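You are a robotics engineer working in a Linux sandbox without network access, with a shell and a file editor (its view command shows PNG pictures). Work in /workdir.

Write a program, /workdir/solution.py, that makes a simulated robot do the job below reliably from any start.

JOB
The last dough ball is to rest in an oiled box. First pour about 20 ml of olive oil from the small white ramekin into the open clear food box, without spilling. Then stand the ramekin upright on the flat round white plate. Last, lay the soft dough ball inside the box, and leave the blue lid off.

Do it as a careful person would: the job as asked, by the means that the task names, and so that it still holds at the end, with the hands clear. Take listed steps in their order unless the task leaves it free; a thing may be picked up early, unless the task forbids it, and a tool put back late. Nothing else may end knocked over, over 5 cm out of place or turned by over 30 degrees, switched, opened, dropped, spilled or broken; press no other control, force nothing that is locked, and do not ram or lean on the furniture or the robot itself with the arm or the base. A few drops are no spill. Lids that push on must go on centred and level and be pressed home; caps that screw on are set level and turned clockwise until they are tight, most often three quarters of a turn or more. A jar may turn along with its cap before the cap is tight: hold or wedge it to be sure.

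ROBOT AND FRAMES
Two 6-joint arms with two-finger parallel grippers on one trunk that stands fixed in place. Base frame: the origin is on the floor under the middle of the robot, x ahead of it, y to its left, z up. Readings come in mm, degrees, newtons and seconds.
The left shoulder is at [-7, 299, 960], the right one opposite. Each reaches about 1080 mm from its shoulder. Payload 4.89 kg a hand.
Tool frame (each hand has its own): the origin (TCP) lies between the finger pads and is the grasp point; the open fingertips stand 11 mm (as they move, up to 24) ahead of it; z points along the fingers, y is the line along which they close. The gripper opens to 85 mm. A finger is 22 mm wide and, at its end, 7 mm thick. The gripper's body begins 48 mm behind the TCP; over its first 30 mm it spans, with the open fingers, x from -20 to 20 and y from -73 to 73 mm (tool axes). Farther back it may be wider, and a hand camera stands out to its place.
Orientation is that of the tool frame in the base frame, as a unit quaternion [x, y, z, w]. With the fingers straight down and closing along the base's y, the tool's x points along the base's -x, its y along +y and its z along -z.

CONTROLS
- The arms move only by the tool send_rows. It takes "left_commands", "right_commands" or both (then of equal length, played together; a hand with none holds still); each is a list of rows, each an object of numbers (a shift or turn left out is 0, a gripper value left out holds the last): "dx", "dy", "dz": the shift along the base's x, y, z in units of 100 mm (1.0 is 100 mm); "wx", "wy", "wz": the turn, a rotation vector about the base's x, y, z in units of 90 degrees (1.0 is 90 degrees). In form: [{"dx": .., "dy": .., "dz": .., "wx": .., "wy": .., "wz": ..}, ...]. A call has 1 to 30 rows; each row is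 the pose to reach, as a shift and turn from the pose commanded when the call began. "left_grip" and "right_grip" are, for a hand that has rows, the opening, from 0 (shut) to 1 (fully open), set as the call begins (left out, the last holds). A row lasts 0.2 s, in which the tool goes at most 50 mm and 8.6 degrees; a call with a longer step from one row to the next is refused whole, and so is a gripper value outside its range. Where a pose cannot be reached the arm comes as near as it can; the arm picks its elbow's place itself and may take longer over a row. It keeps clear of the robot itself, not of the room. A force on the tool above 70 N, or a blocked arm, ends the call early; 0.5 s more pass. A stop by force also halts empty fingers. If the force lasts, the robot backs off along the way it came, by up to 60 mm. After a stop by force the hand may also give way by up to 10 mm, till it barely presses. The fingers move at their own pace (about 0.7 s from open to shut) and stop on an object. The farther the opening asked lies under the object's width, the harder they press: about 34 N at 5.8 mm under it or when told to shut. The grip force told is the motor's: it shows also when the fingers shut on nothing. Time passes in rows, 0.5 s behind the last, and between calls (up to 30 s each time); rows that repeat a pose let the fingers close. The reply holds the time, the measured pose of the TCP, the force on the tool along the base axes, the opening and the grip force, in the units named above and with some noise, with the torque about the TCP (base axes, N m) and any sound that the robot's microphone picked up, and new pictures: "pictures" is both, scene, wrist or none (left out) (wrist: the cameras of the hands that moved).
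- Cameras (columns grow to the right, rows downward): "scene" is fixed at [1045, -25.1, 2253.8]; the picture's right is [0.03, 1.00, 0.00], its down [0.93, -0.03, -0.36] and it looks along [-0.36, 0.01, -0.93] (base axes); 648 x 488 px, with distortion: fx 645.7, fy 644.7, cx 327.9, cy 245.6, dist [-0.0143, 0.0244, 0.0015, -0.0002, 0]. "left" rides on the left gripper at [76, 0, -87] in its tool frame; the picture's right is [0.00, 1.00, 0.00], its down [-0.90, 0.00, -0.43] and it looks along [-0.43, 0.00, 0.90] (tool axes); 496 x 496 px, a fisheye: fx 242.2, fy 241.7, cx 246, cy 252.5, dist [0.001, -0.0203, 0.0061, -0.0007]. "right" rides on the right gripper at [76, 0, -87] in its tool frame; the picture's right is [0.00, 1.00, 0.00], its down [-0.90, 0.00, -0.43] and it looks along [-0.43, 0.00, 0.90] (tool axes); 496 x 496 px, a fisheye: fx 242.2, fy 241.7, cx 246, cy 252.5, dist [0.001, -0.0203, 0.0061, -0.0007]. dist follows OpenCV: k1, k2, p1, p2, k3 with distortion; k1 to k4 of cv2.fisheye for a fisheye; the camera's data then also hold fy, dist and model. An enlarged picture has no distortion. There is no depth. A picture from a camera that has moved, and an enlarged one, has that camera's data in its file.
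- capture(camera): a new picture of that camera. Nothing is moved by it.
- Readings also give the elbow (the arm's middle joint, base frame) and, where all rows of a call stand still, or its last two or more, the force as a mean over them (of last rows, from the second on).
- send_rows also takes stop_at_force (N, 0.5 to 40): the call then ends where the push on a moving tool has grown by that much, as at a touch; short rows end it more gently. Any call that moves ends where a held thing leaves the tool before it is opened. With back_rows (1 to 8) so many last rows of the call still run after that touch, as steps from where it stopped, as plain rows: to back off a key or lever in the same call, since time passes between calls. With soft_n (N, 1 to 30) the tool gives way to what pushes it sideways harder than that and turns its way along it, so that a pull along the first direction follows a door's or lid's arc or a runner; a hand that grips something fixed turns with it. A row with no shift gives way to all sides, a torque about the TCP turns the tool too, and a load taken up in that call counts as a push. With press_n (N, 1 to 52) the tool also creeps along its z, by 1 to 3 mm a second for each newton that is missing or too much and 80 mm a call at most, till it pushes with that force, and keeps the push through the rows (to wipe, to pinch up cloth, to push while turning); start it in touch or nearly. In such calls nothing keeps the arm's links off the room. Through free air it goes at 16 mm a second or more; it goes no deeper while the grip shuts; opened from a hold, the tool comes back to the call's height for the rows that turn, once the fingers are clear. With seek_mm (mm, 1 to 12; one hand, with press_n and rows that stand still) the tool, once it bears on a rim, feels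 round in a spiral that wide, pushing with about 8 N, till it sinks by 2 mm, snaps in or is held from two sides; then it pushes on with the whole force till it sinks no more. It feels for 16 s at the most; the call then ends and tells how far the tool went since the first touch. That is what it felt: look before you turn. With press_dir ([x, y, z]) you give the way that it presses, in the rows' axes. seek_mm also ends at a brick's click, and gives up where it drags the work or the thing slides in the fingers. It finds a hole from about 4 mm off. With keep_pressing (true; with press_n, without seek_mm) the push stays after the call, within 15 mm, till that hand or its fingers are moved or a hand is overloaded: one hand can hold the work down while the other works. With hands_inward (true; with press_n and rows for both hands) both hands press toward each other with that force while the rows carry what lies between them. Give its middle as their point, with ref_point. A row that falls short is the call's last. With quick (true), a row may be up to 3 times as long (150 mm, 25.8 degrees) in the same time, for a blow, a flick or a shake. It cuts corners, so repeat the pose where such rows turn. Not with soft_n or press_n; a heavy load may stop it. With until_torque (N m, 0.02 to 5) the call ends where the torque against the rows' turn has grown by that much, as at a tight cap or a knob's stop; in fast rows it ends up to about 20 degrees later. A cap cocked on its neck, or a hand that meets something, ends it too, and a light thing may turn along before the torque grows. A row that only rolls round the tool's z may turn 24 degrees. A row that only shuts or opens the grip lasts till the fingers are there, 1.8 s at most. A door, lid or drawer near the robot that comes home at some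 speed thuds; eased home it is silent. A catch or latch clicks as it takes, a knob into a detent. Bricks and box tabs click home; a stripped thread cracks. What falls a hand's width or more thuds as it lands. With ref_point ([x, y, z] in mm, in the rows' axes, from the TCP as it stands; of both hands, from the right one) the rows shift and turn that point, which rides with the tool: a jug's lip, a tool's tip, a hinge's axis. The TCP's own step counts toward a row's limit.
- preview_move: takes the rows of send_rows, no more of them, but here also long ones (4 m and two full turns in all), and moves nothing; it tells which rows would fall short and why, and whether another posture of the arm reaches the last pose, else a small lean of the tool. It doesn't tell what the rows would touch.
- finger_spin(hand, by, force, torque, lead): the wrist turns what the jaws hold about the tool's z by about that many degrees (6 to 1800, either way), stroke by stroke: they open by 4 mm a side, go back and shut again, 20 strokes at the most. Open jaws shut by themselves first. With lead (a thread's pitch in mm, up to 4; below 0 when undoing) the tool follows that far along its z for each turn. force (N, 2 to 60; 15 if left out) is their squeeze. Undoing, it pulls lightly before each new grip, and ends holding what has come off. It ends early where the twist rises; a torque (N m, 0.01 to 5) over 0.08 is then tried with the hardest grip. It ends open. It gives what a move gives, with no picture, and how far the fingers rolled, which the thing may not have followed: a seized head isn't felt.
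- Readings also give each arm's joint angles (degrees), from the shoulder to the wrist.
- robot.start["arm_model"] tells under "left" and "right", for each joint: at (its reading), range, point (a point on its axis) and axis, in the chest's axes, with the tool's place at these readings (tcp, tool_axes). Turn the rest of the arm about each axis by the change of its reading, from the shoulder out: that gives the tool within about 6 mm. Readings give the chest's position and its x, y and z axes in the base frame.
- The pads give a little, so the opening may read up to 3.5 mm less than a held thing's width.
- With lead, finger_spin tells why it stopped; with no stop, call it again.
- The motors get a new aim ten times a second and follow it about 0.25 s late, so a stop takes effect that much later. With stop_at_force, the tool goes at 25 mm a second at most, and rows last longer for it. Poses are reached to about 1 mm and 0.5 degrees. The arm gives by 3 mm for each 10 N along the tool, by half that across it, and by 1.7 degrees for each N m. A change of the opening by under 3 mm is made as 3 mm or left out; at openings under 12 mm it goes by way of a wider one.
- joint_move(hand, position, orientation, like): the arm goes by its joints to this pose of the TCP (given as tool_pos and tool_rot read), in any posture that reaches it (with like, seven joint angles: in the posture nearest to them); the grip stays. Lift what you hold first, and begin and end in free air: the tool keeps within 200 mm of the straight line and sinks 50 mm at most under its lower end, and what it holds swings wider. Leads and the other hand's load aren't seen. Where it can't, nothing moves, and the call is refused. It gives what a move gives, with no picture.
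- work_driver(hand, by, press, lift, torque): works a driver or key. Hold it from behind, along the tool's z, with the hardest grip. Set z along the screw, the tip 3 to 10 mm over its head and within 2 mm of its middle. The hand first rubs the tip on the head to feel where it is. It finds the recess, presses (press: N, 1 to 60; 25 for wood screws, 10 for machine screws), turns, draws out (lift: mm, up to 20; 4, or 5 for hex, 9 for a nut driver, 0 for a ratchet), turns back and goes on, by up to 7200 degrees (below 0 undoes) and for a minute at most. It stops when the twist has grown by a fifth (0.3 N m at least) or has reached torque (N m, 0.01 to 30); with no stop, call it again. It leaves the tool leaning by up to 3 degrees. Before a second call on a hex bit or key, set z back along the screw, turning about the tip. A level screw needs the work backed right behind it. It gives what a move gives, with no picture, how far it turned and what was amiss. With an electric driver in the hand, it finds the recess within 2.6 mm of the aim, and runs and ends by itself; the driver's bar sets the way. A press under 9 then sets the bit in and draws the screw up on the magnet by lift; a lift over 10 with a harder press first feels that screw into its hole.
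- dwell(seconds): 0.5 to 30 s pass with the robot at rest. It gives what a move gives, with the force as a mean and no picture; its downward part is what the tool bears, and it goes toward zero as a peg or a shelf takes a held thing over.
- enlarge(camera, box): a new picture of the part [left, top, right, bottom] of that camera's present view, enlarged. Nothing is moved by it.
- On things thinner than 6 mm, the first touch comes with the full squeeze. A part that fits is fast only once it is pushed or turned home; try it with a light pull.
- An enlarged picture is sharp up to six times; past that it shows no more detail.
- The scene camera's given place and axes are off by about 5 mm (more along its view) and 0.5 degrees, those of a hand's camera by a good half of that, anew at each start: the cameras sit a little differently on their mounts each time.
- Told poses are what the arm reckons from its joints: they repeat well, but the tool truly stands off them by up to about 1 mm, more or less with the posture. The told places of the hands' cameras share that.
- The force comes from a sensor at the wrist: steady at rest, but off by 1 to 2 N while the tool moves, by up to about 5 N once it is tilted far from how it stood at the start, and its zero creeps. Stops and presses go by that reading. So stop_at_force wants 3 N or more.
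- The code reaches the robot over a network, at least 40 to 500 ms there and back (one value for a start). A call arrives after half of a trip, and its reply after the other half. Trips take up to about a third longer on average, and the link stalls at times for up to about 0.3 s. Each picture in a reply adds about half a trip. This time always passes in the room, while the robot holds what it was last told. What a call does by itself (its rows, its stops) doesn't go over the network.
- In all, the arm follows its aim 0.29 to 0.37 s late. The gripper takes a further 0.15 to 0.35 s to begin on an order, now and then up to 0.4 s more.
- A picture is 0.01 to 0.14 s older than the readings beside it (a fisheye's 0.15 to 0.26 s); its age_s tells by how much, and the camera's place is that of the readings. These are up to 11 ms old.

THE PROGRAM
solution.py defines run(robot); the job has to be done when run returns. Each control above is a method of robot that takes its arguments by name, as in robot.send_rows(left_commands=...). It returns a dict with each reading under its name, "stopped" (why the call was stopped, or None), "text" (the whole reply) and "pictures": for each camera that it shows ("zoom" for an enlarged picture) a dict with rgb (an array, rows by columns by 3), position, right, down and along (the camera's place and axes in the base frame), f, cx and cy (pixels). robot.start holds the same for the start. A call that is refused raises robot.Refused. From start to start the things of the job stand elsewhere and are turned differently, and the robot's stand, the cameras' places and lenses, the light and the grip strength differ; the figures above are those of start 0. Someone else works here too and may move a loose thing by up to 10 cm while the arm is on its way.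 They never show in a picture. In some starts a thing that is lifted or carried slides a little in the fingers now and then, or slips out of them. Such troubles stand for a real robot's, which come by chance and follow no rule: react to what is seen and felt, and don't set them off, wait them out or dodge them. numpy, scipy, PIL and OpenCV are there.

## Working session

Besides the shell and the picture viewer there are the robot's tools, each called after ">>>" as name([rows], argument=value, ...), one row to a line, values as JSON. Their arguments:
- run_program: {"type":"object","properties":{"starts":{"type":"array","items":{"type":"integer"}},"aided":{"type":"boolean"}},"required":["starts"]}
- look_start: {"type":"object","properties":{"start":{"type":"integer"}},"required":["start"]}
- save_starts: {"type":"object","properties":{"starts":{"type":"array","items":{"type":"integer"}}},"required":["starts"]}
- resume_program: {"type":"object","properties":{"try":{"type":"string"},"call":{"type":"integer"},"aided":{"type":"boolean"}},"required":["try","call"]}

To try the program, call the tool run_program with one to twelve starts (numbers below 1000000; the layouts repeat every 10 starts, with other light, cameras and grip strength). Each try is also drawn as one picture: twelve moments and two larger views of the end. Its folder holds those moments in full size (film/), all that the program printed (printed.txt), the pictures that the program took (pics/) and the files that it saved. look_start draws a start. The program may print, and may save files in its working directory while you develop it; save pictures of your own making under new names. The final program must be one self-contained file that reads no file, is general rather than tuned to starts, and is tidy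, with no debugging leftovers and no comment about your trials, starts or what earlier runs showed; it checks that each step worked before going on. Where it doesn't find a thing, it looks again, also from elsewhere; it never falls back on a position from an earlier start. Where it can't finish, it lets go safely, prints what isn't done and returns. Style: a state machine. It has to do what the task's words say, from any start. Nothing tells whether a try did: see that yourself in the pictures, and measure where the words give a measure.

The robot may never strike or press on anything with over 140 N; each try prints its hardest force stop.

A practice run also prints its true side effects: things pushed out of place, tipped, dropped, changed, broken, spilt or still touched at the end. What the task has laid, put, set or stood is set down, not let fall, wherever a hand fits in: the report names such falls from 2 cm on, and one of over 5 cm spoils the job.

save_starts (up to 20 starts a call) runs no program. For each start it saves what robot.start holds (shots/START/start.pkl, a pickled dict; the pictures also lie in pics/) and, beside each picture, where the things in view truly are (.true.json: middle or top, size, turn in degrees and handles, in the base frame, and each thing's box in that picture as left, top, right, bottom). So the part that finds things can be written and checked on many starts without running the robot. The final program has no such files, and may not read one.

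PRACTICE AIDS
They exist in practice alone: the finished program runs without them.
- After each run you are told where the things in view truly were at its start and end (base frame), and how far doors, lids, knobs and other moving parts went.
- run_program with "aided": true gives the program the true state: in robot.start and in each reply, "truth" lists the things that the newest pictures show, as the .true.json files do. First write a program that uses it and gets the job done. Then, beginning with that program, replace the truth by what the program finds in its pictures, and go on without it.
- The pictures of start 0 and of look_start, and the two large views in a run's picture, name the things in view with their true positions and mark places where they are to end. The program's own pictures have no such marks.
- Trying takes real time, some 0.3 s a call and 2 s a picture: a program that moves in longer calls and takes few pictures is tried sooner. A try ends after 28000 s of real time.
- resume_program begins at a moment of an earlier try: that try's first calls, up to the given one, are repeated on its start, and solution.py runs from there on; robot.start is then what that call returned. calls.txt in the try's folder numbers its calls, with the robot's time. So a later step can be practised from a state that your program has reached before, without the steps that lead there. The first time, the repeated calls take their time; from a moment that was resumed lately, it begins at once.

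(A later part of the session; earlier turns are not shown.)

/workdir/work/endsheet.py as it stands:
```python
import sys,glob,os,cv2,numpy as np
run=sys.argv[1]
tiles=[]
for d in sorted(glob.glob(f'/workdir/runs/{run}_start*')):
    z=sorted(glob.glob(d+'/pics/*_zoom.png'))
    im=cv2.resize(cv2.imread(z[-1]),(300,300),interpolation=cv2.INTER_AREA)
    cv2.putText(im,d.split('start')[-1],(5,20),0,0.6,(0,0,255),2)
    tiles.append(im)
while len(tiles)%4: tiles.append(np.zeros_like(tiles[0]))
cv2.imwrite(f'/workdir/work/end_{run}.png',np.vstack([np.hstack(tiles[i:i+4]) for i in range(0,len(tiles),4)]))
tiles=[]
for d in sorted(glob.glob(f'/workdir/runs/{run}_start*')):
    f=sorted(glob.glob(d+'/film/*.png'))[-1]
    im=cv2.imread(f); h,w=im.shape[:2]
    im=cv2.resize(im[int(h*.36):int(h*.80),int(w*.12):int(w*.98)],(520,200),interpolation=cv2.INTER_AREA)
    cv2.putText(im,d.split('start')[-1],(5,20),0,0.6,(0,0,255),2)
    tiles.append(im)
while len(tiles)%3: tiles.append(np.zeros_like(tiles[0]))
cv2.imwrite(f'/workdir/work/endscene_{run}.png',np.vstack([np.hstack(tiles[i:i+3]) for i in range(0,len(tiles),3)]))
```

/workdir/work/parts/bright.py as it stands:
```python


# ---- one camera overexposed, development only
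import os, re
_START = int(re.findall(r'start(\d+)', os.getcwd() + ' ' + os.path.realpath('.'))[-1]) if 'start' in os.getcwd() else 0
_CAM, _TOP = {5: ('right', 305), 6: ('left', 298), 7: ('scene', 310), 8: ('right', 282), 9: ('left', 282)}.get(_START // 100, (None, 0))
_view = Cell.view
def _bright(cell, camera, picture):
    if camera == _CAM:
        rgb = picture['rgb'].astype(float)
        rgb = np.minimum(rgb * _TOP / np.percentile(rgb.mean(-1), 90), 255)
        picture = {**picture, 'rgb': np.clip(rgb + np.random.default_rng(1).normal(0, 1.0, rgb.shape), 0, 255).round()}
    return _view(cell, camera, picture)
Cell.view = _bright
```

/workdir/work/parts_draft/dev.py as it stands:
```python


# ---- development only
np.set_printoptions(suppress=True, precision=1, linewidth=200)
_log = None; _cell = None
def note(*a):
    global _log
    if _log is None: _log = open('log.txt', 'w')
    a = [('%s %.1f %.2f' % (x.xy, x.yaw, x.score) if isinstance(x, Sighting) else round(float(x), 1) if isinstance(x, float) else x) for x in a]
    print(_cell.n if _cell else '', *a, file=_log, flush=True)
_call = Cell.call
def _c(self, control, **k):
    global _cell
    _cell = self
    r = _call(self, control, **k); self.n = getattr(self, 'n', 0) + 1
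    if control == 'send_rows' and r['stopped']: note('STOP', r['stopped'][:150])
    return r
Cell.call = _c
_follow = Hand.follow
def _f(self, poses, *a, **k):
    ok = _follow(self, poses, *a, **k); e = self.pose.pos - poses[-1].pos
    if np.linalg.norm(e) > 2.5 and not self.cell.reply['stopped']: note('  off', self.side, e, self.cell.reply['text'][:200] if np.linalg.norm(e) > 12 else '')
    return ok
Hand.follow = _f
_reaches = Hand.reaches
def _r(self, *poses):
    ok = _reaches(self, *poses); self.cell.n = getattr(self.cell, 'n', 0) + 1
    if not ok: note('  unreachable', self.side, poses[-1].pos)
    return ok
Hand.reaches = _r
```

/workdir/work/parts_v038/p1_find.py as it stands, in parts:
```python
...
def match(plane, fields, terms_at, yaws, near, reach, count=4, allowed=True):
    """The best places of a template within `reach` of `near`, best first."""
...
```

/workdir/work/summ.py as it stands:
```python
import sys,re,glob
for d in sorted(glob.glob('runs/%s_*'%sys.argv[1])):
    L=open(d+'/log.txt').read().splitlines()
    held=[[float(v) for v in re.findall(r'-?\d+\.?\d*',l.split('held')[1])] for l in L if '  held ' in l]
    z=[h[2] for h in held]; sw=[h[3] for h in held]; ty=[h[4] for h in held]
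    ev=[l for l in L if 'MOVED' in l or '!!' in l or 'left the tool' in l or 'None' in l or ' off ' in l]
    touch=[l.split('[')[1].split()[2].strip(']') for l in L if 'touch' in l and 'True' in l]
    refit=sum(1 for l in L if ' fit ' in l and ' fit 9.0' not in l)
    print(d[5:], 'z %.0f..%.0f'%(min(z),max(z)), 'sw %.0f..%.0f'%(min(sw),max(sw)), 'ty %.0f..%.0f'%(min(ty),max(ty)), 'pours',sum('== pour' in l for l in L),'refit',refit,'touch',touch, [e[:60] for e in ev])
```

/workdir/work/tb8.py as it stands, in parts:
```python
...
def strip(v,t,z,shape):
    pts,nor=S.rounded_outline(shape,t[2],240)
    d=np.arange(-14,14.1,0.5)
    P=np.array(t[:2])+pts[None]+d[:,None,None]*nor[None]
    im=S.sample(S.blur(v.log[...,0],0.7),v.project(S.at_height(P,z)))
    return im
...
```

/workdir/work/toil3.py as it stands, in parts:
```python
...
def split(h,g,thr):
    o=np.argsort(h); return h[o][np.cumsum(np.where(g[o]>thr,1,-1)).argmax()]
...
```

```bash
cd /workdir && cat > work/spots.py <<'EOF'
import sys,re,glob
for d in sorted(glob.glob('runs/%s_*'%sys.argv[1])):
    out=[]
    for l in open(d+'/log.txt'):
        g=re.match(r'\d+ == (\w+)',l)
        if g and g[1] not in('let_go',): out.append('\n   '+g[1][:9] if g[1] in('look_at_dough','look_at_ramekin') else '#'+g[1][:6])
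        g=re.match(r'\d+ spot (\w)\w*(?: \w+)? (left|right|scene) (?:None|\[(.*?)\] \S+ (\S+))',l)
        if g: out.append(g[1].upper()+g[2][0]+('-' if not g[3] else g[4][1:]+('(%.0f,%.0f)'%tuple(map(float,g[3].split())) if len(sys.argv)>2 else '')))
        if 'MOVED' in l or '!!' in l: out.append('<'+l.strip()+'>')
        if 'offsets' in l: out.append('off'+str([round(float(x.split(',')[2])) for x in re.findall(r"t': array\(\[(.*?)\]",l)]))
    print(d[5:],' '.join(out))
EOF
python3 work/spots.py 046 xy
```

```text
046_start500 #survey Fs.89(604,-185) Ds.95(880,-228) Ps.00(646,230) Rs.02(675,14) Fr- Fr- Fr- Fl.80(606,-183) Fr- Fr- Fr- Pl.99(651,231) off[-13, -2] 
   look_at_r Rl.03(679,13) #take_r Rl.83(679,13) Rl.67(678,13) #carry_ Fr.46(606,-193) Fr- Fs.49(606,-180) #gauge_ #pour Fr- Fs.58(605,-185) #gauge_ #stand_ Ps.00(650,231) Ps.61(651,231) Ps.66(651,231) #check_ Pl.99(651,231) Rl.01(653,234) 
   look_at_d Fr- Fr- Fr- Fl.81(605,-183) Dr- Dr- Dr- Dl.94(884,-228) Fl.91(609,-181) #take_d Dr- Dr- Dl.83(887,-228) #lay_do Fl.90(609,-183) Fl.63(608,-180) #check_ Fr- Fr- Fr- Fl.79(606,-185) Dr- Dr- Dr- Dr- Dl.88(614,-186)
046_start503 #survey Fs.96(684,-154) Ds.95(932,-283) Ps.00(629,323) Rs.06(734,66) Fr- Fr- Fr- Fl.75(686,-148) Fr- Fr- Fr.42(686,-153) Pl.99(633,327) off[0, 0] 
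   look_at_r Rl.05(735,70) #take_r Rl.84(735,69) Rl.69(734,69) #carry_ Fr.65(686,-152) Fr- Fs.66(685,-151) #gauge_ #pour Fr- Fs.50(683,-146) #gauge_ #stand_ Ps.00(632,328) Ps.62(632,325) Ps.54(632,331) #check_ Pl.99(633,327) Rl.04(633,331) 
   look_at_d Fr- Fr- Fr- Fl.76(686,-148) Dr- Dr- Dr- Ds.96(936,-279) Fl.84(688,-146) #take_d Dr.59(933,-280) Dr- Dl.86(936,-278) #lay_do Fl.87(688,-149) Fl.53(688,-148) #check_ Fr- Fr- Fr- Fl.73(686,-149) Dr- Dr- Dr- Dr- Dl.92(692,-146)
046_start505 #survey Fs.92(630,-170) Ds.95(922,-174) Ps.00(629,325) Rs.07(704,65) Fr- Fr- Fr- Fl.88(640,-170) Fr- Fr- Fr- Pl.99(640,322) off[-10, 3] 
   look_at_r Rl.05(714,62) #take_r Rl.84(714,62) Rl.66(715,62) #carry_ Fr.52(647,-176) Fr- Fs.45(645,-176) #gauge_ #pour Fr- Fs.56(640,-170) #gauge_ #stand_ Ps.00(640,323) Ps.60(641,321) Ps.53(638,322) #check_ Pl.99(640,322) Rl.04(640,324) 
   look_at_d Fr- Fr- Fr- Fl.87(640,-169) Dr- Dr- Dr- Dl.94(932,-176) Fl.91(643,-167) #take_d Dr- Dr- Dl.80(934,-174) #lay_do Fl.90(643,-168) Fl.59(643,-162) #check_ Fr- Fr- Fr- Fl.82(641,-170) Dr- Dr- Dr- Dr- Dl.92(644,-173)
046_start508 #survey Fs.88(527,-107) Ds.91(834,-180) Ps.00(521,445) Rs.99(544,220) Fr- Fr- Fr- Fl.83(527,-104) Fr- Fr- Fr- Pl.99(525,448) off[-11, -1] 
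   look_at_r Rl.03(547,223) #take_r Rl.84(547,222) Rl.69(545,221) #carry_ Fr.48(526,-110) Fr- Fs- Fl.40(528,-108) #gauge_ #pour Fr- Fs.62(536,-109) #gauge_ #stand_ Ps.99(523,448) Ps.75(523,449) Ps.54(522,450) #check_ Pl.99(525,448) Rl.03(526,452) 
   look_at_d Fr- Fr- Fr- Fl.84(527,-104) Dr- Dr- Dr- Dl.89(833,-178) Fl.89(530,-102) #take_d Dr- Dr- Dl- Ds.80(837,-177) #lay_do Fl.90(530,-103) Fl.55(530,-103) #check_ Fr- Fr- Fr- Fl.79(531,-103) Dr- Dr- Dr- Dr- Dl.89(532,-106)
046_start601 #survey Fs.91(540,-67) Ds.94(839,-172) Ps.00(565,275) Rs.06(594,106) Fr.85(533,-76) Fr.79(537,-77) Pl.82(558,269) off[1, -9] 
   look_at_r Rl.94(583,97) #take_r Rl.64(583,98) Rl.51(588,105) #carry_ Fr.84(538,-76) Fr.56(539,-76) #gauge_ #pour Fr.52(537,-74) #gauge_ #stand_ Ps.00(558,267) Ps.48(557,271) Ps.46(558,266) #check_ Pl.74(558,269) Rl.85(559,272) 
   look_at_d Fr.85(533,-75) Dr.92(831,-183) Fl.71(534,-67) #take_d Dr.93(832,-183) Dr.85(832,-182) #lay_do Fl.72(534,-67) Fl- Fs.54(534,-76) #check_ Fr.83(533,-76) Dr.92(533,-72)
046_start603 #survey Fs.94(690,-147) Ds.96(939,-277) Ps.99(637,330) Rs.99(741,72) Fr.93(682,-153) Fr.86(688,-156) Pl.94(626,324) off[-9, -14] 
   look_at_r Rl.96(731,64) #take_r Rl.59(732,66) Rl.48(732,67) #carry_ Fr.88(688,-155) Fr.60(689,-155) #gauge_ #pour Fr.53(690,-155) #gauge_ #stand_ Ps.99(628,324) Ps.68(625,326) Ps.70(624,326) #check_ Pl.91(626,324) Rl.89(626,327) 
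   look_at_d Fr.93(682,-153) Dr.94(929,-283) Fl.82(683,-140) #take_d Dr.95(930,-282) Dr.87(931,-281) #lay_do Fl.87(682,-140) Fl.43(682,-139) #check_ Fr.89(683,-151) Dr.93(678,-144)
046_start607 #survey Fs.91(551,-249) Ds.95(836,-274) Ps.00(531,205) Rs.99(617,-38) Fr.81(548,-255) Fr.78(548,-254) Pl.94(527,199) off[-2, -14] 
   look_at_r Rl.90(612,-42) #take_r Rl.63(613,-42) Rl.48(618,-33) #carry_ Fr.84(547,-254) Fr.61(548,-253) #gauge_ #pour Fr.54(548,-256) #gauge_ #stand_ Ps.00(527,198) Ps.70(524,198) Ps.74(528,199) #check_ Pl.93(527,199) Rl.85(528,201) 
   look_at_d Fr.76(548,-255) Dr.88(834,-279) Fl.81(547,-253) #take_d Dr.93(834,-280) Dr.68(833,-282) #lay_do Fl.79(547,-254) Fl.48(547,-253) #check_ Fr.73(547,-254) Dr.68(546,-250)
046_start72114 #survey Fs.89(598,-123) Ds.94(888,-172) Ps.00(585,423) Rs.00(687,85) Fr- Fr- Fr- Fl.87(589,-130) Fr- Fr- Fr- Pl.99(577,418) off[0, -6] 
   look_at_r Rl.02(679,77) #take_r Rl.82(679,77) Rl.70(678,77) #carry_ Fr.44(590,-131) Fr- Fs- Fl.55(588,-131) #gauge_ #pour Fr- Fs.64(591,-129) #gauge_ #stand_ Ps.99(577,417) Ps.60(578,416) Ps.66(576,417) #check_ Pl.99(577,417) Rl.99(578,420) 
   look_at_d Fr- Fr- Fr- Fl.88(588,-130) Dr- Dr- Dr- Dl.93(879,-176) Fl.90(591,-124) #take_d Dr- Dr- Dl.81(881,-171) #lay_do Fl.91(591,-126) Fl.54(590,-124) #check_ Fr- Fr- Fr- Fl.87(588,-130) Dr- Dr- Dr- Dr- Dl.88(584,-132)
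```

View /workdir/runs/046_start72114/film.png

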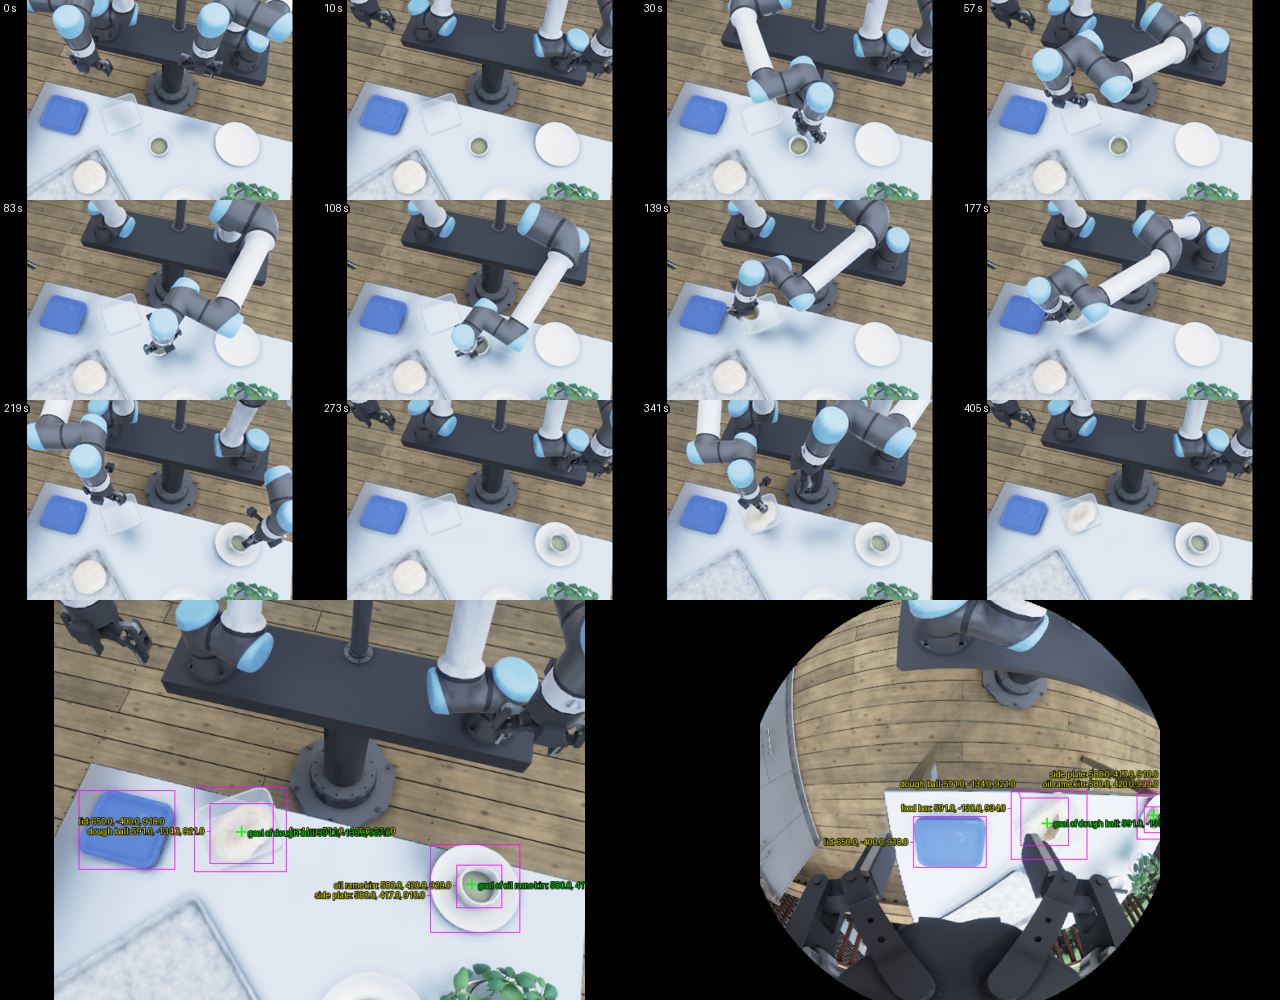

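>>> run_program(starts=[15,43,59,1033,208,1038,1062,1082,1093,1083,1009,1068])

```text
start 15: the program ran to its end; ended at 219 s after 154 calls; force stops 0; side effects: none; picture: runs/047_start15/film.png
truly, at the start (base frame, mm): oil ramekin middle [715.0, 61.0, 923.0], turned -57.0 degrees; food box middle [641.0, -173.0, 934.0], turned 168.0 degrees; side plate middle [641.0, 320.0, 910.0], turned 6.0 degrees; dough ball middle [935.0, -179.0, 917.0]; lid middle [700.0, -400.0, 918.0], turned -90.0 degrees; basil sprig middle [862.0, 413.0, 997.0], turned -111.0 degrees; basil sprig middle [820.0, 476.0, 989.0], turned -85.0 degrees
truly, at the end (base frame, mm): oil ramekin middle [641.0, 322.0, 929.0], turned -59.0 degrees; food box middle [641.0, -173.0, 934.0], turned 168.0 degrees; side plate middle [641.0, 320.0, 910.0], turned 6.0 degrees; dough ball middle [645.0, -174.0, 921.0]
truly, parts that move: kitchen scale tare button slides from 0 (shut) to 2 (open) mm: -0 at the start, -0 to -0 on the way, -0 at the end
Oil poured: 20.0 of 39.2 ml.
All done.

start 43: the program ran to its end; ended at 246 s after 147 calls; force stops 0; side effects: none; picture: runs/047_start43/film.png
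truly, at the start (base frame, mm): oil ramekin middle [736.0, 69.0, 923.0], turned 163.0 degrees; food box middle [686.0, -149.0, 934.0], turned 82.0 degrees; side plate middle [632.0, 326.0, 910.0], turned 87.0 degrees; dough ball middle [935.0, -279.0, 917.0]
truly, at the end (base frame, mm): oil ramekin middle [630.0, 327.0, 929.0], turned 166.0 degrees; food box middle [686.0, -149.0, 934.0], turned 82.0 degrees; side plate middle [632.0, 326.0, 910.0], turned 87.0 degrees; dough ball middle [685.0, -149.0, 921.0]
truly, parts that move: kitchen scale tare button slides from 0 (shut) to 2 (open) mm: -0 at the start, -0 to -0 on the way, -0 at the end
Oil poured: 20.0 of 38.2 ml.
All done.

start 59: the program ran to its end; ended at 250 s after 150 calls; force stops 0; side effects: none; picture: runs/047_start59/film.png
truly, at the start (base frame, mm): oil ramekin middle [676.0, -26.0, 923.0], turned 159.0 degrees; food box middle [609.0, -253.0, 934.0], turned 49.0 degrees; side plate middle [650.0, 180.0, 910.0], turned -90.0 degrees; dough ball middle [885.0, -279.0, 917.0]
truly, at the end (base frame, mm): oil ramekin middle [650.0, 184.0, 929.0], turned 172.0 degrees; food box middle [609.0, -253.0, 934.0], turned 49.0 degrees; side plate middle [650.0, 180.0, 910.0], turned -90.0 degrees; dough ball middle [610.0, -250.0, 921.0]; lid middle [650.0, -500.0, 918.0], turned -90.0 degrees
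truly, parts that move: kitchen scale tare button slides from 0 (shut) to 2 (open) mm: -0 at the start, -0 to -0 on the way, -0 at the end
Oil poured: 21.7 of 37.5 ml.
All done.

start 1033: the program ran to its end; ended at 214 s after 148 calls; force stops 0; side effects: none; picture: runs/047_start1033/film.png
truly, at the start (base frame, mm): oil ramekin middle [736.0, 69.0, 923.0], turned 163.0 degrees; food box middle [686.0, -149.0, 934.0], turned 82.0 degrees; side plate middle [632.0, 326.0, 910.0], turned 87.0 degrees; dough ball middle [935.0, -279.0, 917.0]; lid middle [700.0, -500.0, 918.0], turned -90.0 degrees
truly, at the end (base frame, mm): oil ramekin middle [632.0, 326.0, 929.0], turned 169.0 degrees; food box middle [689.0, -149.0, 934.0], turned 82.0 degrees; side plate middle [632.0, 326.0, 910.0], turned 87.0 degrees; dough ball middle [693.0, -149.0, 921.0]
truly, parts that move: kitchen scale tare button slides from 0 (shut) to 2 (open) mm: -0 at the start, -0 to -0 on the way, -0 at the end
Oil poured: 21.2 of 37.4 ml.
All done.

start 208: the program ran to its end; ended at 221 s after 143 calls; force stops 0; side effects: none; picture: runs/047_start208/film.png
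truly, at the start (base frame, mm): oil ramekin middle [547.0, 222.0, 923.0], turned -145.0 degrees; food box middle [527.0, -105.0, 934.0], turned -96.0 degrees; side plate middle [524.0, 447.0, 910.0], turned 93.0 degrees; dough ball middle [835.0, -179.0, 917.0]; basil sprig middle [762.0, 413.0, 997.0], turned -111.0 degrees; basil sprig middle [720.0, 476.0, 989.0], turned -85.0 degrees; basil sprig middle [753.0, 504.0, 999.0], turned -103.0 degrees; lid middle [600.0, -400.0, 918.0], turned -90.0 degrees; basil sprig middle [827.0, 443.0, 986.0], turned -92.0 degrees
truly, at the end (base frame, mm): oil ramekin middle [525.0, 446.0, 929.0], turned -148.0 degrees; food box middle [527.0, -105.0, 934.0], turned -96.0 degrees; side plate middle [524.0, 447.0, 910.0], turned 93.0 degrees; dough ball middle [527.0, -105.0, 920.0]; lid middle [600.0, -400.0, 918.0], turned -90.0 degrees; basil sprig middle [720.0, 476.0, 989.0], turned -85.0 degrees; basil sprig middle [762.0, 413.0, 997.0], turned -111.0 degrees; basil sprig middle [753.0, 504.0, 999.0], turned -103.0 degrees
Oil poured: 20.0 of 39.3 ml.
All done.

start 1038: the program ran to its end; ended at 327 s after 182 calls; force stops 0; side effects: none; picture: runs/047_start1038/film.png
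truly, at the start (base frame, mm): oil ramekin middle [547.0, 222.0, 923.0], turned -145.0 degrees; food box middle [527.0, -105.0, 934.0], turned -96.0 degrees; side plate middle [524.0, 447.0, 910.0], turned 93.0 degrees; dough ball middle [835.0, -179.0, 917.0]
truly, at the end (base frame, mm): oil ramekin middle [524.0, 449.0, 929.0], turned -145.0 degrees; food box middle [528.0, -104.0, 934.0], turned -96.0 degrees; side plate middle [524.0, 447.0, 910.0], turned 93.0 degrees; dough ball middle [527.0, -96.0, 921.0]; lid middle [600.0, -400.0, 918.0], turned -90.0 degrees; basil sprig middle [720.0, 476.0, 989.0], turned -85.0 degrees; basil sprig middle [762.0, 413.0, 997.0], turned -111.0 degrees; basil sprig middle [753.0, 504.0, 999.0], turned -103.0 degrees
truly, parts that move: kitchen scale tare button slides from 0 (shut) to 2 (open) mm: -0 at the start, -0 to -0 on the way, -0 at the end
Oil poured: 20.4 of 38.0 ml.
All done.

start 1062: the program ran to its end; ended at 223 s after 151 calls; force stops 0; side effects: none; picture: runs/047_start1062/film.png
truly, at the start (base frame, mm): oil ramekin middle [666.0, 70.0, 923.0], turned -66.0 degrees; food box middle [653.0, -129.0, 934.0], turned -33.0 degrees; side plate middle [645.0, 308.0, 910.0], turned -90.0 degrees; dough ball middle [935.0, -229.0, 917.0]
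truly, at the end (base frame, mm): oil ramekin middle [643.0, 309.0, 929.0], turned -66.0 degrees; food box middle [653.0, -129.0, 934.0], turned -33.0 degrees; side plate middle [645.0, 308.0, 910.0], turned -90.0 degrees; dough ball middle [656.0, -124.0, 922.0]
truly, parts that move: kitchen scale tare button slides from 0 (shut) to 2 (open) mm: -0 at the start, -0 to -0 on the way, -0 at the end
Oil poured: 21.2 of 38.4 ml.
All done.

start 1082: the program ran to its end; ended at 234 s after 149 calls; force stops 0; side effects: none; picture: runs/047_start1082/film.png
truly, at the start (base frame, mm): oil ramekin middle [666.0, 70.0, 923.0], turned -66.0 degrees; food box middle [653.0, -129.0, 934.0], turned -33.0 degrees; side plate middle [645.0, 308.0, 910.0], turned -90.0 degrees; dough ball middle [935.0, -229.0, 917.0]
truly, at the end (base frame, mm): oil ramekin middle [644.0, 312.0, 929.0], turned -65.0 degrees; food box middle [653.0, -129.0, 934.0], turned -33.0 degrees; side plate middle [645.0, 308.0, 910.0], turned -90.0 degrees; dough ball middle [652.0, -131.0, 922.0]
truly, parts that move: kitchen scale tare button slides from 0 (shut) to 2 (open) mm: -0 at the start, -0 to -0 on the way, -0 at the end
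Oil poured: 19.8 of 39.4 ml.
All done.

start 1093: the program ran to its end; ended at 211 s after 146 calls; force stops 0; side effects: none; picture: runs/047_start1093/film.png
truly, at the start (base frame, mm): oil ramekin middle [736.0, 69.0, 923.0], turned 163.0 degrees; food box middle [686.0, -149.0, 934.0], turned 82.0 degrees; side plate middle [632.0, 326.0, 910.0], turned 87.0 degrees; dough ball middle [935.0, -279.0, 917.0]
truly, at the end (base frame, mm): oil ramekin middle [633.0, 327.0, 929.0], turned 163.0 degrees; food box middle [688.0, -149.0, 934.0], turned 82.0 degrees; side plate middle [632.0, 326.0, 910.0], turned 87.0 degrees; dough ball middle [692.0, -151.0, 922.0]
Oil poured: 19.5 of 38.1 ml.
All done.

start 1083: the program ran to its end; ended at 202 s after 146 calls; force stops 0; side effects: none; picture: runs/047_start1083/film.png
truly, at the start (base frame, mm): oil ramekin middle [736.0, 69.0, 923.0], turned 163.0 degrees; food box middle [686.0, -149.0, 934.0], turned 82.0 degrees; side plate middle [632.0, 326.0, 910.0], turned 87.0 degrees; dough ball middle [935.0, -279.0, 917.0]
truly, at the end (base frame, mm): oil ramekin middle [634.0, 328.0, 929.0], turned 169.0 degrees; food box middle [688.0, -147.0, 934.0], turned 82.0 degrees; side plate middle [632.0, 326.0, 910.0], turned 87.0 degrees; dough ball middle [691.0, -145.0, 920.0]
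Oil poured: 21.2 of 38.9 ml.
All done.

start 1009: the program ran to its end; ended at 252 s after 144 calls; force stops 0; side effects: none; picture: runs/047_start1009/film.png
truly, at the start (base frame, mm): oil ramekin middle [676.0, -26.0, 923.0], turned 159.0 degrees; food box middle [609.0, -253.0, 934.0], turned 49.0 degrees; side plate middle [650.0, 180.0, 910.0], turned -90.0 degrees; dough ball middle [885.0, -279.0, 917.0]
truly, at the end (base frame, mm): oil ramekin middle [650.0, 179.0, 929.0], turned 149.0 degrees; food box middle [609.0, -253.0, 934.0], turned 49.0 degrees; side plate middle [650.0, 180.0, 910.0], turned -90.0 degrees; dough ball middle [612.0, -254.0, 921.0]; lid middle [650.0, -500.0, 918.0], turned -90.0 degrees
Oil poured: 21.2 of 38.0 ml.
All done.

start 1068: the program ran to its end; ended at 250 s after 150 calls; force stops 0; side effects: none; picture: runs/047_start1068/film.png
truly, at the start (base frame, mm): oil ramekin middle [547.0, 222.0, 923.0], turned -145.0 degrees; food box middle [527.0, -105.0, 934.0], turned -96.0 degrees; side plate middle [524.0, 447.0, 910.0], turned 93.0 degrees; dough ball middle [835.0, -179.0, 917.0]; basil sprig middle [762.0, 413.0, 997.0], turned -111.0 degrees; basil sprig middle [720.0, 476.0, 989.0], turned -85.0 degrees; basil sprig middle [753.0, 504.0, 999.0], turned -103.0 degrees; basil sprig middle [827.0, 444.0, 986.0], turned -92.0 degrees
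truly, at the end (base frame, mm): oil ramekin middle [522.0, 447.0, 929.0], turned -144.0 degrees; food box middle [527.0, -105.0, 934.0], turned -96.0 degrees; side plate middle [524.0, 447.0, 910.0], turned 93.0 degrees; dough ball middle [529.0, -105.0, 921.0]; lid middle [600.0, -400.0, 918.0], turned -90.0 degrees; basil sprig middle [720.0, 476.0, 989.0], turned -85.0 degrees; basil sprig middle [762.0, 413.0, 997.0], turned -111.0 degrees; basil sprig middle [753.0, 504.0, 999.0], turned -103.0 degrees
Oil poured: 19.2 of 38.5 ml.
All done.
```

```bash
cd /workdir && tail -3 solution.py && python3 work/spots.py 047 | cut -c1-330 && python3 work/summ.py 047 | sed 's/ \[.*None.*//' | cut -c1-130 && python3 work/endsheet.py 047
```

```text
        picture = {**picture, 'rgb': np.clip(rgb + np.random.default_rng(1).normal(0, 1.0, rgb.shape), 0, 255).round()}
    return _view(cell, camera, picture)
Cell.view = _bright
047_start1009 #survey Fs.90 Ds.95 Ps.87 Rs.99 Fr.88 Fr.80 Pl.99 off[4, 8] 
   look_at_r Rl.04 #take_r Rl.82 Rl.68 #carry_ Fr.84 Fr.72 #gauge_ #pour Fr.66 #gauge_ #stand_ Ps.88 Ps.53 Ps.58 #check_ Pl.99 Rl.02 
   look_at_d Fr.88 Dr.94 Fl.92 #take_d Dr.95 Dr.84 #lay_do Fl.91 Fl.62 #check_ Fr.84 Dr.92
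047_start1033 #survey Fs- Fs- Fs.70 Ds.86 Ps.99 Rs.00 Fr.80 Fr.74 Pl.99 off[2, -4] 
   look_at_r Rl.03 #take_r Rl.83 Rl.68 #carry_ Fr.80 Fr.54 #gauge_ #pour Fr.51 #gauge_ #stand_ Ps.99 Ps.71 Ps.68 #check_ Pl.99 Rl.01 
   look_at_d Fr.79 Dr.91 Fl.93 #take_d Dr.92 Dr.81 #lay_do Fl.92 Fl.55 #check_ Fr.76 Dr.87
047_start1038 #survey Fs.89 Ds.93 Ps.00 Rs.89 Fr- Fr- Fr- Fl.90 Fr- Fr.73 Pl.99 off[-6, -1] 
   look_at_r Rl.03 #take_r Rl.83 Rl.69 #carry_ Fr.41 Fr- Fs.49 #gauge_ #pour Fr- Fs.69 #gauge_ #stand_ Ps.00 Ps.71 Ps.70 #check_ Pl.99 Rl.01 
   look_at_d Fr- Fr- Fr.81 Dr- Dr- Dr- Dl.91 Fl.92 #take_d Dr- Dr- Dl- Ds.85 #lay_do Fl.92 Fl.55 #check_ Fr.39 Dr.58
047_start1062 #survey Fs.87 Ds.95 Ps.00 Rs.06 Fr- Fr.72 Fr.73 Pl.99 off[-4, 3] 
   look_at_r Rl.05 #take_r Rl.80 Rl.63 #carry_ Fr.77 Fr.53 #gauge_ #pour Fr.55 #gauge_ #stand_ Ps.99 Ps.57 Ps.62 #check_ Pl.99 Rl.04 
   look_at_d Fr.59 Dr- Dr.77 Fl.88 #take_d Dr.72 Dr.71 #lay_do Fl.87 Fl.48 #check_ Fr.45 Dr.89
047_start1068 #survey Fs.87 Ds.93 Ps.99 Rs.02 Fr- Fr- Fr.86 Fr.81 Pl.99 off[0, 3] 
   look_at_r Rl.03 #take_r Rl.83 Rl.69 #carry_ Fr.54 Fr.55 #gauge_ #pour Fr.62 #gauge_ #stand_ Ps.99 Ps.52 Ps.57 #check_ Pl.99 Rl.01 
   look_at_d Fr.74 Dr.91 Fl.92 #take_d Dr.87 Dr- Dl.70 #lay_do Fl.92 Fl.55 #check_ Fr.84 Dr.86
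047_start1082 #survey Fs.92 Ds.93 Ps.99 Rs.04 Fr.90 Fr.83 Pl.99 off[0, -2] 
   look_at_r Rl.03 #take_r Rl.83 Rl.66 #carry_ Fr.86 Fr.58 #gauge_ #pour Fr.61 #gauge_ #stand_ Ps.99 Ps.73 Ps.59 #check_ Pl.99 Rl.02 
   look_at_d Fr.86 Dr.91 Fl.91 #take_d Dr.91 Dr.77 #lay_do Fl.92 Fl.62 #check_ Fr.59 Dr- Dr.84
047_start1083 #survey Fs.86 Ds.94 Ps.99 Rs.88 Fr.85 Fr.78 Pl.99 off[-3, -1] 
   look_at_r Rl.02 #take_r Rl.81 Rl.70 #carry_ Fr.84 Fr.57 #gauge_ #pour Fr.56 #gauge_ #stand_ Ps.99 Ps.75 Ps.70 #check_ Pl.99 Rl.01 
   look_at_d Fr.85 Dr.91 Fl.87 #take_d Dr.92 Dr.83 #lay_do Fl.88 Fl.55 #check_ Fr.83 Dr.88
047_start1093 #survey Fs.89 Ds.92 Ps.00 Rs.02 Fr.80 Fr.76 Pl.99 off[-2, -2] 
   look_at_r Rl.03 #take_r Rl.82 Rl.66 #carry_ Fr.80 Fr.53 #gauge_ #pour Fr.56 #gauge_ #stand_ Ps.00 Ps.84 Ps.88 #check_ Pl.99 Rl.01 
   look_at_d Fr.79 Dr.90 Fl.85 #take_d Dr.92 Dr.79 #lay_do Fl.85 Fl.48 #check_ Fr.77 Dr.74
047_start15 #survey Fs.89 Ds.92 Ps.00 Rs.92 Fr.80 Fr.61 Pl.70 off[0, 0] 
   look_at_r Rl.79 #take_r Rl.72 Rl.61 #carry_ Fr.79 Fr.48 #gauge_ #pour Fr.60 #gauge_ #stand_ Ps.99 Ps.75 Ps.62 #check_ Pl.83 Rl.84 
   look_at_d Fr.81 Dr.90 Fl.73 #take_d Dr.91 Dr.82 #lay_do Fl.54 Fl.47 #check_ Fr.79 Dr.87
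047_start208 #survey Fs.93 Ds.94 Ps.99 Rs.90 Fr.86 Fr.82 Pl.99 off[2, -6] 
   look_at_r Rl.04 #take_r Rl.83 Rl.69 #carry_ Fr.87 Fr.53 #gauge_ #pour Fr.60 #gauge_ #stand_ Ps.99 Ps.63 Ps.63 #check_ Pl.99 Rl.03 
   look_at_d Fr.90 Dr.91 Fl.92 #take_d Dr.93 Dr.82 #lay_do Fl.92 Fl.58 #check_ Fr.81 Dr.91
047_start43 #survey Fs.92 Ds.94 Ps.99 Rs.05 Fr.87 Fr.82 Pl.99 off[4, 1] 
   look_at_r Rl.96 #take_r Rl.82 Rl.69 #carry_ Fr.86 Fr.58 #gauge_ #pour Fr.58 #gauge_ #stand_ Ps.99 Ps.43 Ps- Pl.58 #check_ Pl.98 Rl.96 
   look_at_d Fr.87 Dr.93 Fl.88 #take_d Dr.93 Dr.86 #lay_do Fl.86 Fl.52 #check_ Fr.83 Dr.92
047_start59 #survey Fs.87 Ds.89 Ps.00 Rs.71 Fr.85 Fr- Fr.72 Pl.99 off[-6, -6] 
   look_at_r Rl.02 #take_r Rl.80 Rl.68 #carry_ Fr.75 Fr.58 #gauge_ #pour Fr.55 #gauge_ #stand_ Ps.00 Ps- Pl.74 Ps- Pl.56 #check_ Pl.99 Rl.99 
   look_at_d Fr.86 Dr.91 Fl.88 #take_d Dr.91 Dr- Dl.84 #lay_do Fl.85 Fl.56 #check_ Fr.83 Dr.86
047_start1009 z -3..-0 sw -2..0 ty 3..4 pours 1 refit 0 touch ['957.8', '959.6'] []
047_start1033 z -1..1 sw 0..2 ty 3..5 pours 1 refit 0 touch
047_start1038 z -3..-2 sw -1..-0 ty 4..5 pours 1 refit 0 touch
047_start1062 z -3..-1 sw -0..0 ty 4..5 pours 1 refit 0 touch
047_start1068 z -2..-0 sw -1..-0 ty 4..5 pours 1 refit 0 touch
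047_start1082 z -3..-1 sw -0..0 ty 3..4 pours 1 refit 0 touch
047_start1083 z -3..-1 sw -1..0 ty 4..4 pours 1 refit 0 touch ['949.9', '957.8'] []
047_start1093 z -2..1 sw -1..0 ty 4..5 pours 1 refit 0 touch ['949.8', '959.9'] []
047_start15 z -8..-4 sw -1..2 ty 3..5 pours 1 refit 2 touch ['950.1', '958.8'] []
047_start208 z -1..0 sw -0..0 ty 4..4 pours 1 refit 0 touch ['950.1', '957.2'] []
047_start43 z -5..-3 sw -1..1 ty 3..4 pours 1 refit 0 touch
047_start59 z -5..2 sw -0..1 ty 3..4 pours 1 refit 0 touch
```

View /workdir/work/end_047.png

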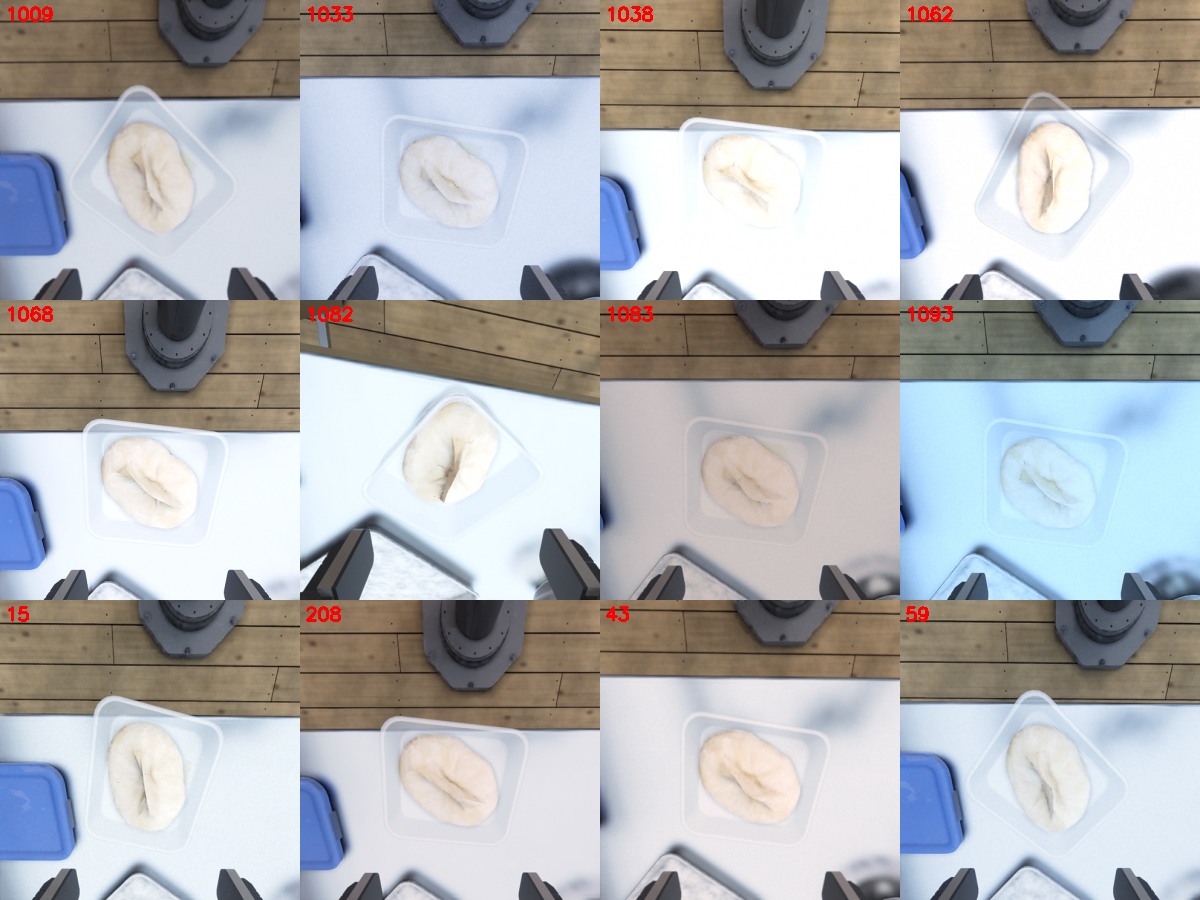

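```bash
cd /workdir && sh work/build.sh dev.py inject.py bright.py && echo built
```

```text
built
```

>>> run_program(starts=[320,334,312,346,511,549,707,975])

```text
start 320: the program ran to its end; ended at 218 s after 152 calls; force stops 0; side effects: none; picture: runs/048_start320/film.png
truly, at the start (base frame, mm): oil ramekin middle [679.0, 12.0, 923.0], turned 70.0 degrees; food box middle [607.0, -184.0, 934.0], turned -2.0 degrees; side plate middle [650.0, 230.0, 910.0], turned -90.0 degrees; dough ball middle [885.0, -229.0, 917.0]
truly, at the end (base frame, mm): oil ramekin middle [652.0, 233.0, 929.0], turned 70.0 degrees; food box middle [607.0, -184.0, 934.0], turned -2.0 degrees; side plate middle [650.0, 230.0, 910.0], turned -90.0 degrees; dough ball middle [610.0, -181.0, 923.0]; lid middle [650.0, -450.0, 918.0], turned -90.0 degrees
truly, parts that move: kitchen scale tare button slides from 0 (shut) to 2 (open) mm: -0 at the start, -0 to -0 on the way, -0 at the end
scenario 2
Oil poured: 20.8 of 39.1 ml.
All done.

start 334: the program ran to its end; ended at 447 s after 299 calls; force stops 0; side effects: none; picture: runs/048_start334/film.png
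truly, at the start (base frame, mm): oil ramekin middle [682.0, 78.0, 923.0], turned 179.0 degrees; food box middle [591.0, -130.0, 934.0], turned -54.0 degrees; side plate middle [580.0, 417.0, 910.0], turned 174.0 degrees; dough ball middle [885.0, -179.0, 917.0]
truly, at the end (base frame, mm): oil ramekin middle [580.0, 417.0, 929.0], turned 164.0 degrees; food box middle [590.0, -131.0, 934.0], turned -54.0 degrees; side plate middle [580.0, 417.0, 910.0], turned 174.0 degrees; dough ball middle [591.0, -130.0, 919.0]; lid middle [650.0, -400.0, 918.0], turned -90.0 degrees
truly, parts that move: kitchen scale tare button slides from 0 (shut) to 2 (open) mm: -0 at the start, -0 to -0 on the way, -0 at the end
scenario 7
Setback: the food box is out of sight.
Setback: the food box is out of sight.
Oil poured: 20.9 of 37.1 ml.
All done.

start 312: the program ran to its end; ended at 238 s after 168 calls; force stops 0; side effects: none; picture: runs/048_start312/film.png
truly, at the start (base frame, mm): oil ramekin middle [666.0, 70.0, 923.0], turned -66.0 degrees; food box middle [653.0, -129.0, 934.0], turned -33.0 degrees; side plate middle [645.0, 308.0, 910.0], turned -90.0 degrees; dough ball middle [935.0, -229.0, 917.0]
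truly, at the end (base frame, mm): oil ramekin middle [648.0, 310.0, 929.0], turned -66.0 degrees; food box middle [654.0, -129.0, 934.0], turned -33.0 degrees; side plate middle [645.0, 308.0, 910.0], turned -90.0 degrees; dough ball middle [656.0, -130.0, 921.0]
scenario 3
Oil poured: 20.4 of 39.5 ml.
All done.

start 346: the program ran to its end; ended at 410 s after 237 calls; force stops 0; side effects: none; picture: runs/048_start346/film.png
truly, at the start (base frame, mm): oil ramekin middle [642.0, -6.0, 923.0], turned 94.0 degrees; food box middle [639.0, -205.0, 934.0], turned 79.0 degrees; side plate middle [607.0, 240.0, 910.0], turned 89.0 degrees; dough ball middle [885.0, -229.0, 917.0]; lid middle [650.0, -450.0, 918.0], turned -90.0 degrees
truly, at the end (base frame, mm): oil ramekin middle [609.0, 241.0, 929.0], turned 95.0 degrees; food box middle [639.0, -205.0, 934.0], turned 79.0 degrees; side plate middle [607.0, 240.0, 910.0], turned 89.0 degrees; dough ball middle [638.0, -200.0, 919.0]; lid middle [650.0, -450.0, 918.0], turned -90.0 degrees
truly, parts that move: kitchen scale tare button slides from 0 (shut) to 2 (open) mm: -0 at the start, -0 to -0 on the way, -0 at the end
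scenario 0
Setback: the ramekin is not between the fingers.
Setback: the dough did not come up.
Oil poured: 18.6 of 39.3 ml.
All done.

start 511: the program ran to its end; ended at 964 s after 652 calls; force stops 0; side effects: none; picture: runs/048_start511/film.png
truly, at the start (base frame, mm): oil ramekin middle [590.0, 100.0, 923.0], turned -90.0 degrees; food box middle [535.0, -72.0, 934.0], turned 77.0 degrees; side plate middle [563.0, 269.0, 910.0], turned -83.0 degrees; dough ball middle [835.0, -179.0, 917.0]; basil sprig middle [762.0, 413.0, 997.0], turned -111.0 degrees; basil sprig middle [720.0, 476.0, 989.0], turned -85.0 degrees; lid middle [600.0, -400.0, 918.0], turned -90.0 degrees; basil sprig middle [753.0, 504.0, 999.0], turned -103.0 degrees; basil sprig middle [827.0, 444.0, 986.0], turned -92.0 degrees; serving spoon middle [881.0, 299.0, 955.0], turned -87.0 degrees
truly, at the end (base frame, mm): oil ramekin middle [598.0, 111.0, 923.0], turned -99.0 degrees; food box middle [580.0, -116.0, 934.0], turned 75.0 degrees; side plate middle [563.0, 269.0, 910.0], turned -83.0 degrees; dough ball middle [835.0, -179.0, 917.0]; lid middle [600.0, -400.0, 918.0], turned -90.0 degrees; basil sprig middle [720.0, 476.0, 989.0], turned -85.0 degrees; basil sprig middle [762.0, 413.0, 997.0], turned -111.0 degrees; basil sprig middle [753.0, 504.0, 999.0], turned -103.0 degrees
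truly, parts that move: kitchen scale tare button slides from 0 (shut) to 2 (open) mm: -0 at the start, -0 to -0 on the way, -0 at the end
scenario 2
Setback: the food box is out of sight.
Setback: the food box is out of sight.
Setback: the food box is out of sight.
Setback: the food box is out of sight.
Setback: the food box is out of sight.
Setback: the food box is out of sight.
Setback: the food box is out of sight.
Giving up: too many tries.
Not done: pour the oil into the box; stand the ramekin on the plate; lay the dough in the box.

start 549: the program ran to its end; ended at 420 s after 345 calls; force stops 0; side effects: none; picture: runs/048_start549/film.png
truly, at the start (base frame, mm): oil ramekin middle [676.0, -26.0, 923.0], turned 159.0 degrees; food box middle [609.0, -253.0, 934.0], turned 49.0 degrees; side plate middle [650.0, 180.0, 910.0], turned -90.0 degrees; dough ball middle [885.0, -279.0, 917.0]
truly, at the end (base frame, mm): oil ramekin middle [676.0, 90.0, 943.0], turned 154.0 degrees; food box middle [609.0, -253.0, 934.0], turned 49.0 degrees; side plate middle [650.0, 180.0, 910.0], turned -90.0 degrees; dough ball middle [885.0, -279.0, 917.0]; lid middle [650.0, -500.0, 918.0], turned -90.0 degrees; basil sprig middle [770.0, 376.0, 989.0], turned -85.0 degrees
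truly, parts that move: kitchen scale tare button slides from 0 (shut) to 2 (open) mm: -0 at the start, -0 to -0 on the way, -0 at the end
scenario 3
Setback: the plate is out of sight.
Setback: the ramekin is out of sight.
Setback: the ramekin is out of sight.
Setback: the ramekin is out of sight.
Setback: the ramekin is out of sight.
Setback: the ramekin is out of sight.
Setback: the ramekin is out of sight.
Setback: the ramekin is out of sight.
Giving up: too many tries.
Oil poured: 20.5 of 38.4 ml.
Not done: stand the ramekin on the plate; lay the dough in the box.

start 707: the program ran to its end; ended at 262 s after 217 calls; force stops 0; side effects: none; picture: runs/048_start707/film.png
truly, at the start (base frame, mm): oil ramekin middle [615.0, -43.0, 923.0], turned 78.0 degrees; food box middle [547.0, -254.0, 934.0], turned 10.0 degrees; side plate middle [527.0, 199.0, 910.0], turned 96.0 degrees; dough ball middle [835.0, -279.0, 917.0]
truly, at the end (base frame, mm): oil ramekin middle [528.0, 195.0, 929.0], turned 70.0 degrees; food box middle [547.0, -254.0, 934.0], turned 10.0 degrees; side plate middle [527.0, 199.0, 910.0], turned 96.0 degrees; dough ball middle [550.0, -250.0, 922.0]; lid middle [600.0, -500.0, 918.0], turned -90.0 degrees; basil sprig middle [720.0, 376.0, 989.0], turned -85.0 degrees; basil sprig middle [753.0, 404.0, 999.0], turned -103.0 degrees
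truly, parts that move: kitchen scale tare button slides from 0 (shut) to 2 (open) mm: -0 at the start, -0 to -0 on the way, -0 at the end
scenario 7
Oil poured: 19.7 of 39.1 ml.
All done.

start 975: the program ran to its end; ended at 251 s after 155 calls; force stops 0; side effects: none; picture: runs/048_start975/film.png
truly, at the start (base frame, mm): oil ramekin middle [715.0, 61.0, 923.0], turned -57.0 degrees; food box middle [641.0, -173.0, 934.0], turned 168.0 degrees; side plate middle [641.0, 320.0, 910.0], turned 6.0 degrees; dough ball middle [935.0, -179.0, 917.0]; basil sprig middle [862.0, 413.0, 997.0], turned -111.0 degrees; basil sprig middle [820.0, 476.0, 989.0], turned -85.0 degrees
truly, at the end (base frame, mm): oil ramekin middle [640.0, 319.0, 929.0], turned -53.0 degrees; food box middle [644.0, -172.0, 934.0], turned 167.0 degrees; side plate middle [641.0, 320.0, 910.0], turned 6.0 degrees; dough ball middle [644.0, -170.0, 920.0]
truly, parts that move: kitchen scale tare button slides from 0 (shut) to 2 (open) mm: -0 at the start, -0 to -0 on the way, -0 at the end
scenario 2
Oil poured: 22.7 of 37.9 ml.
All done.
```

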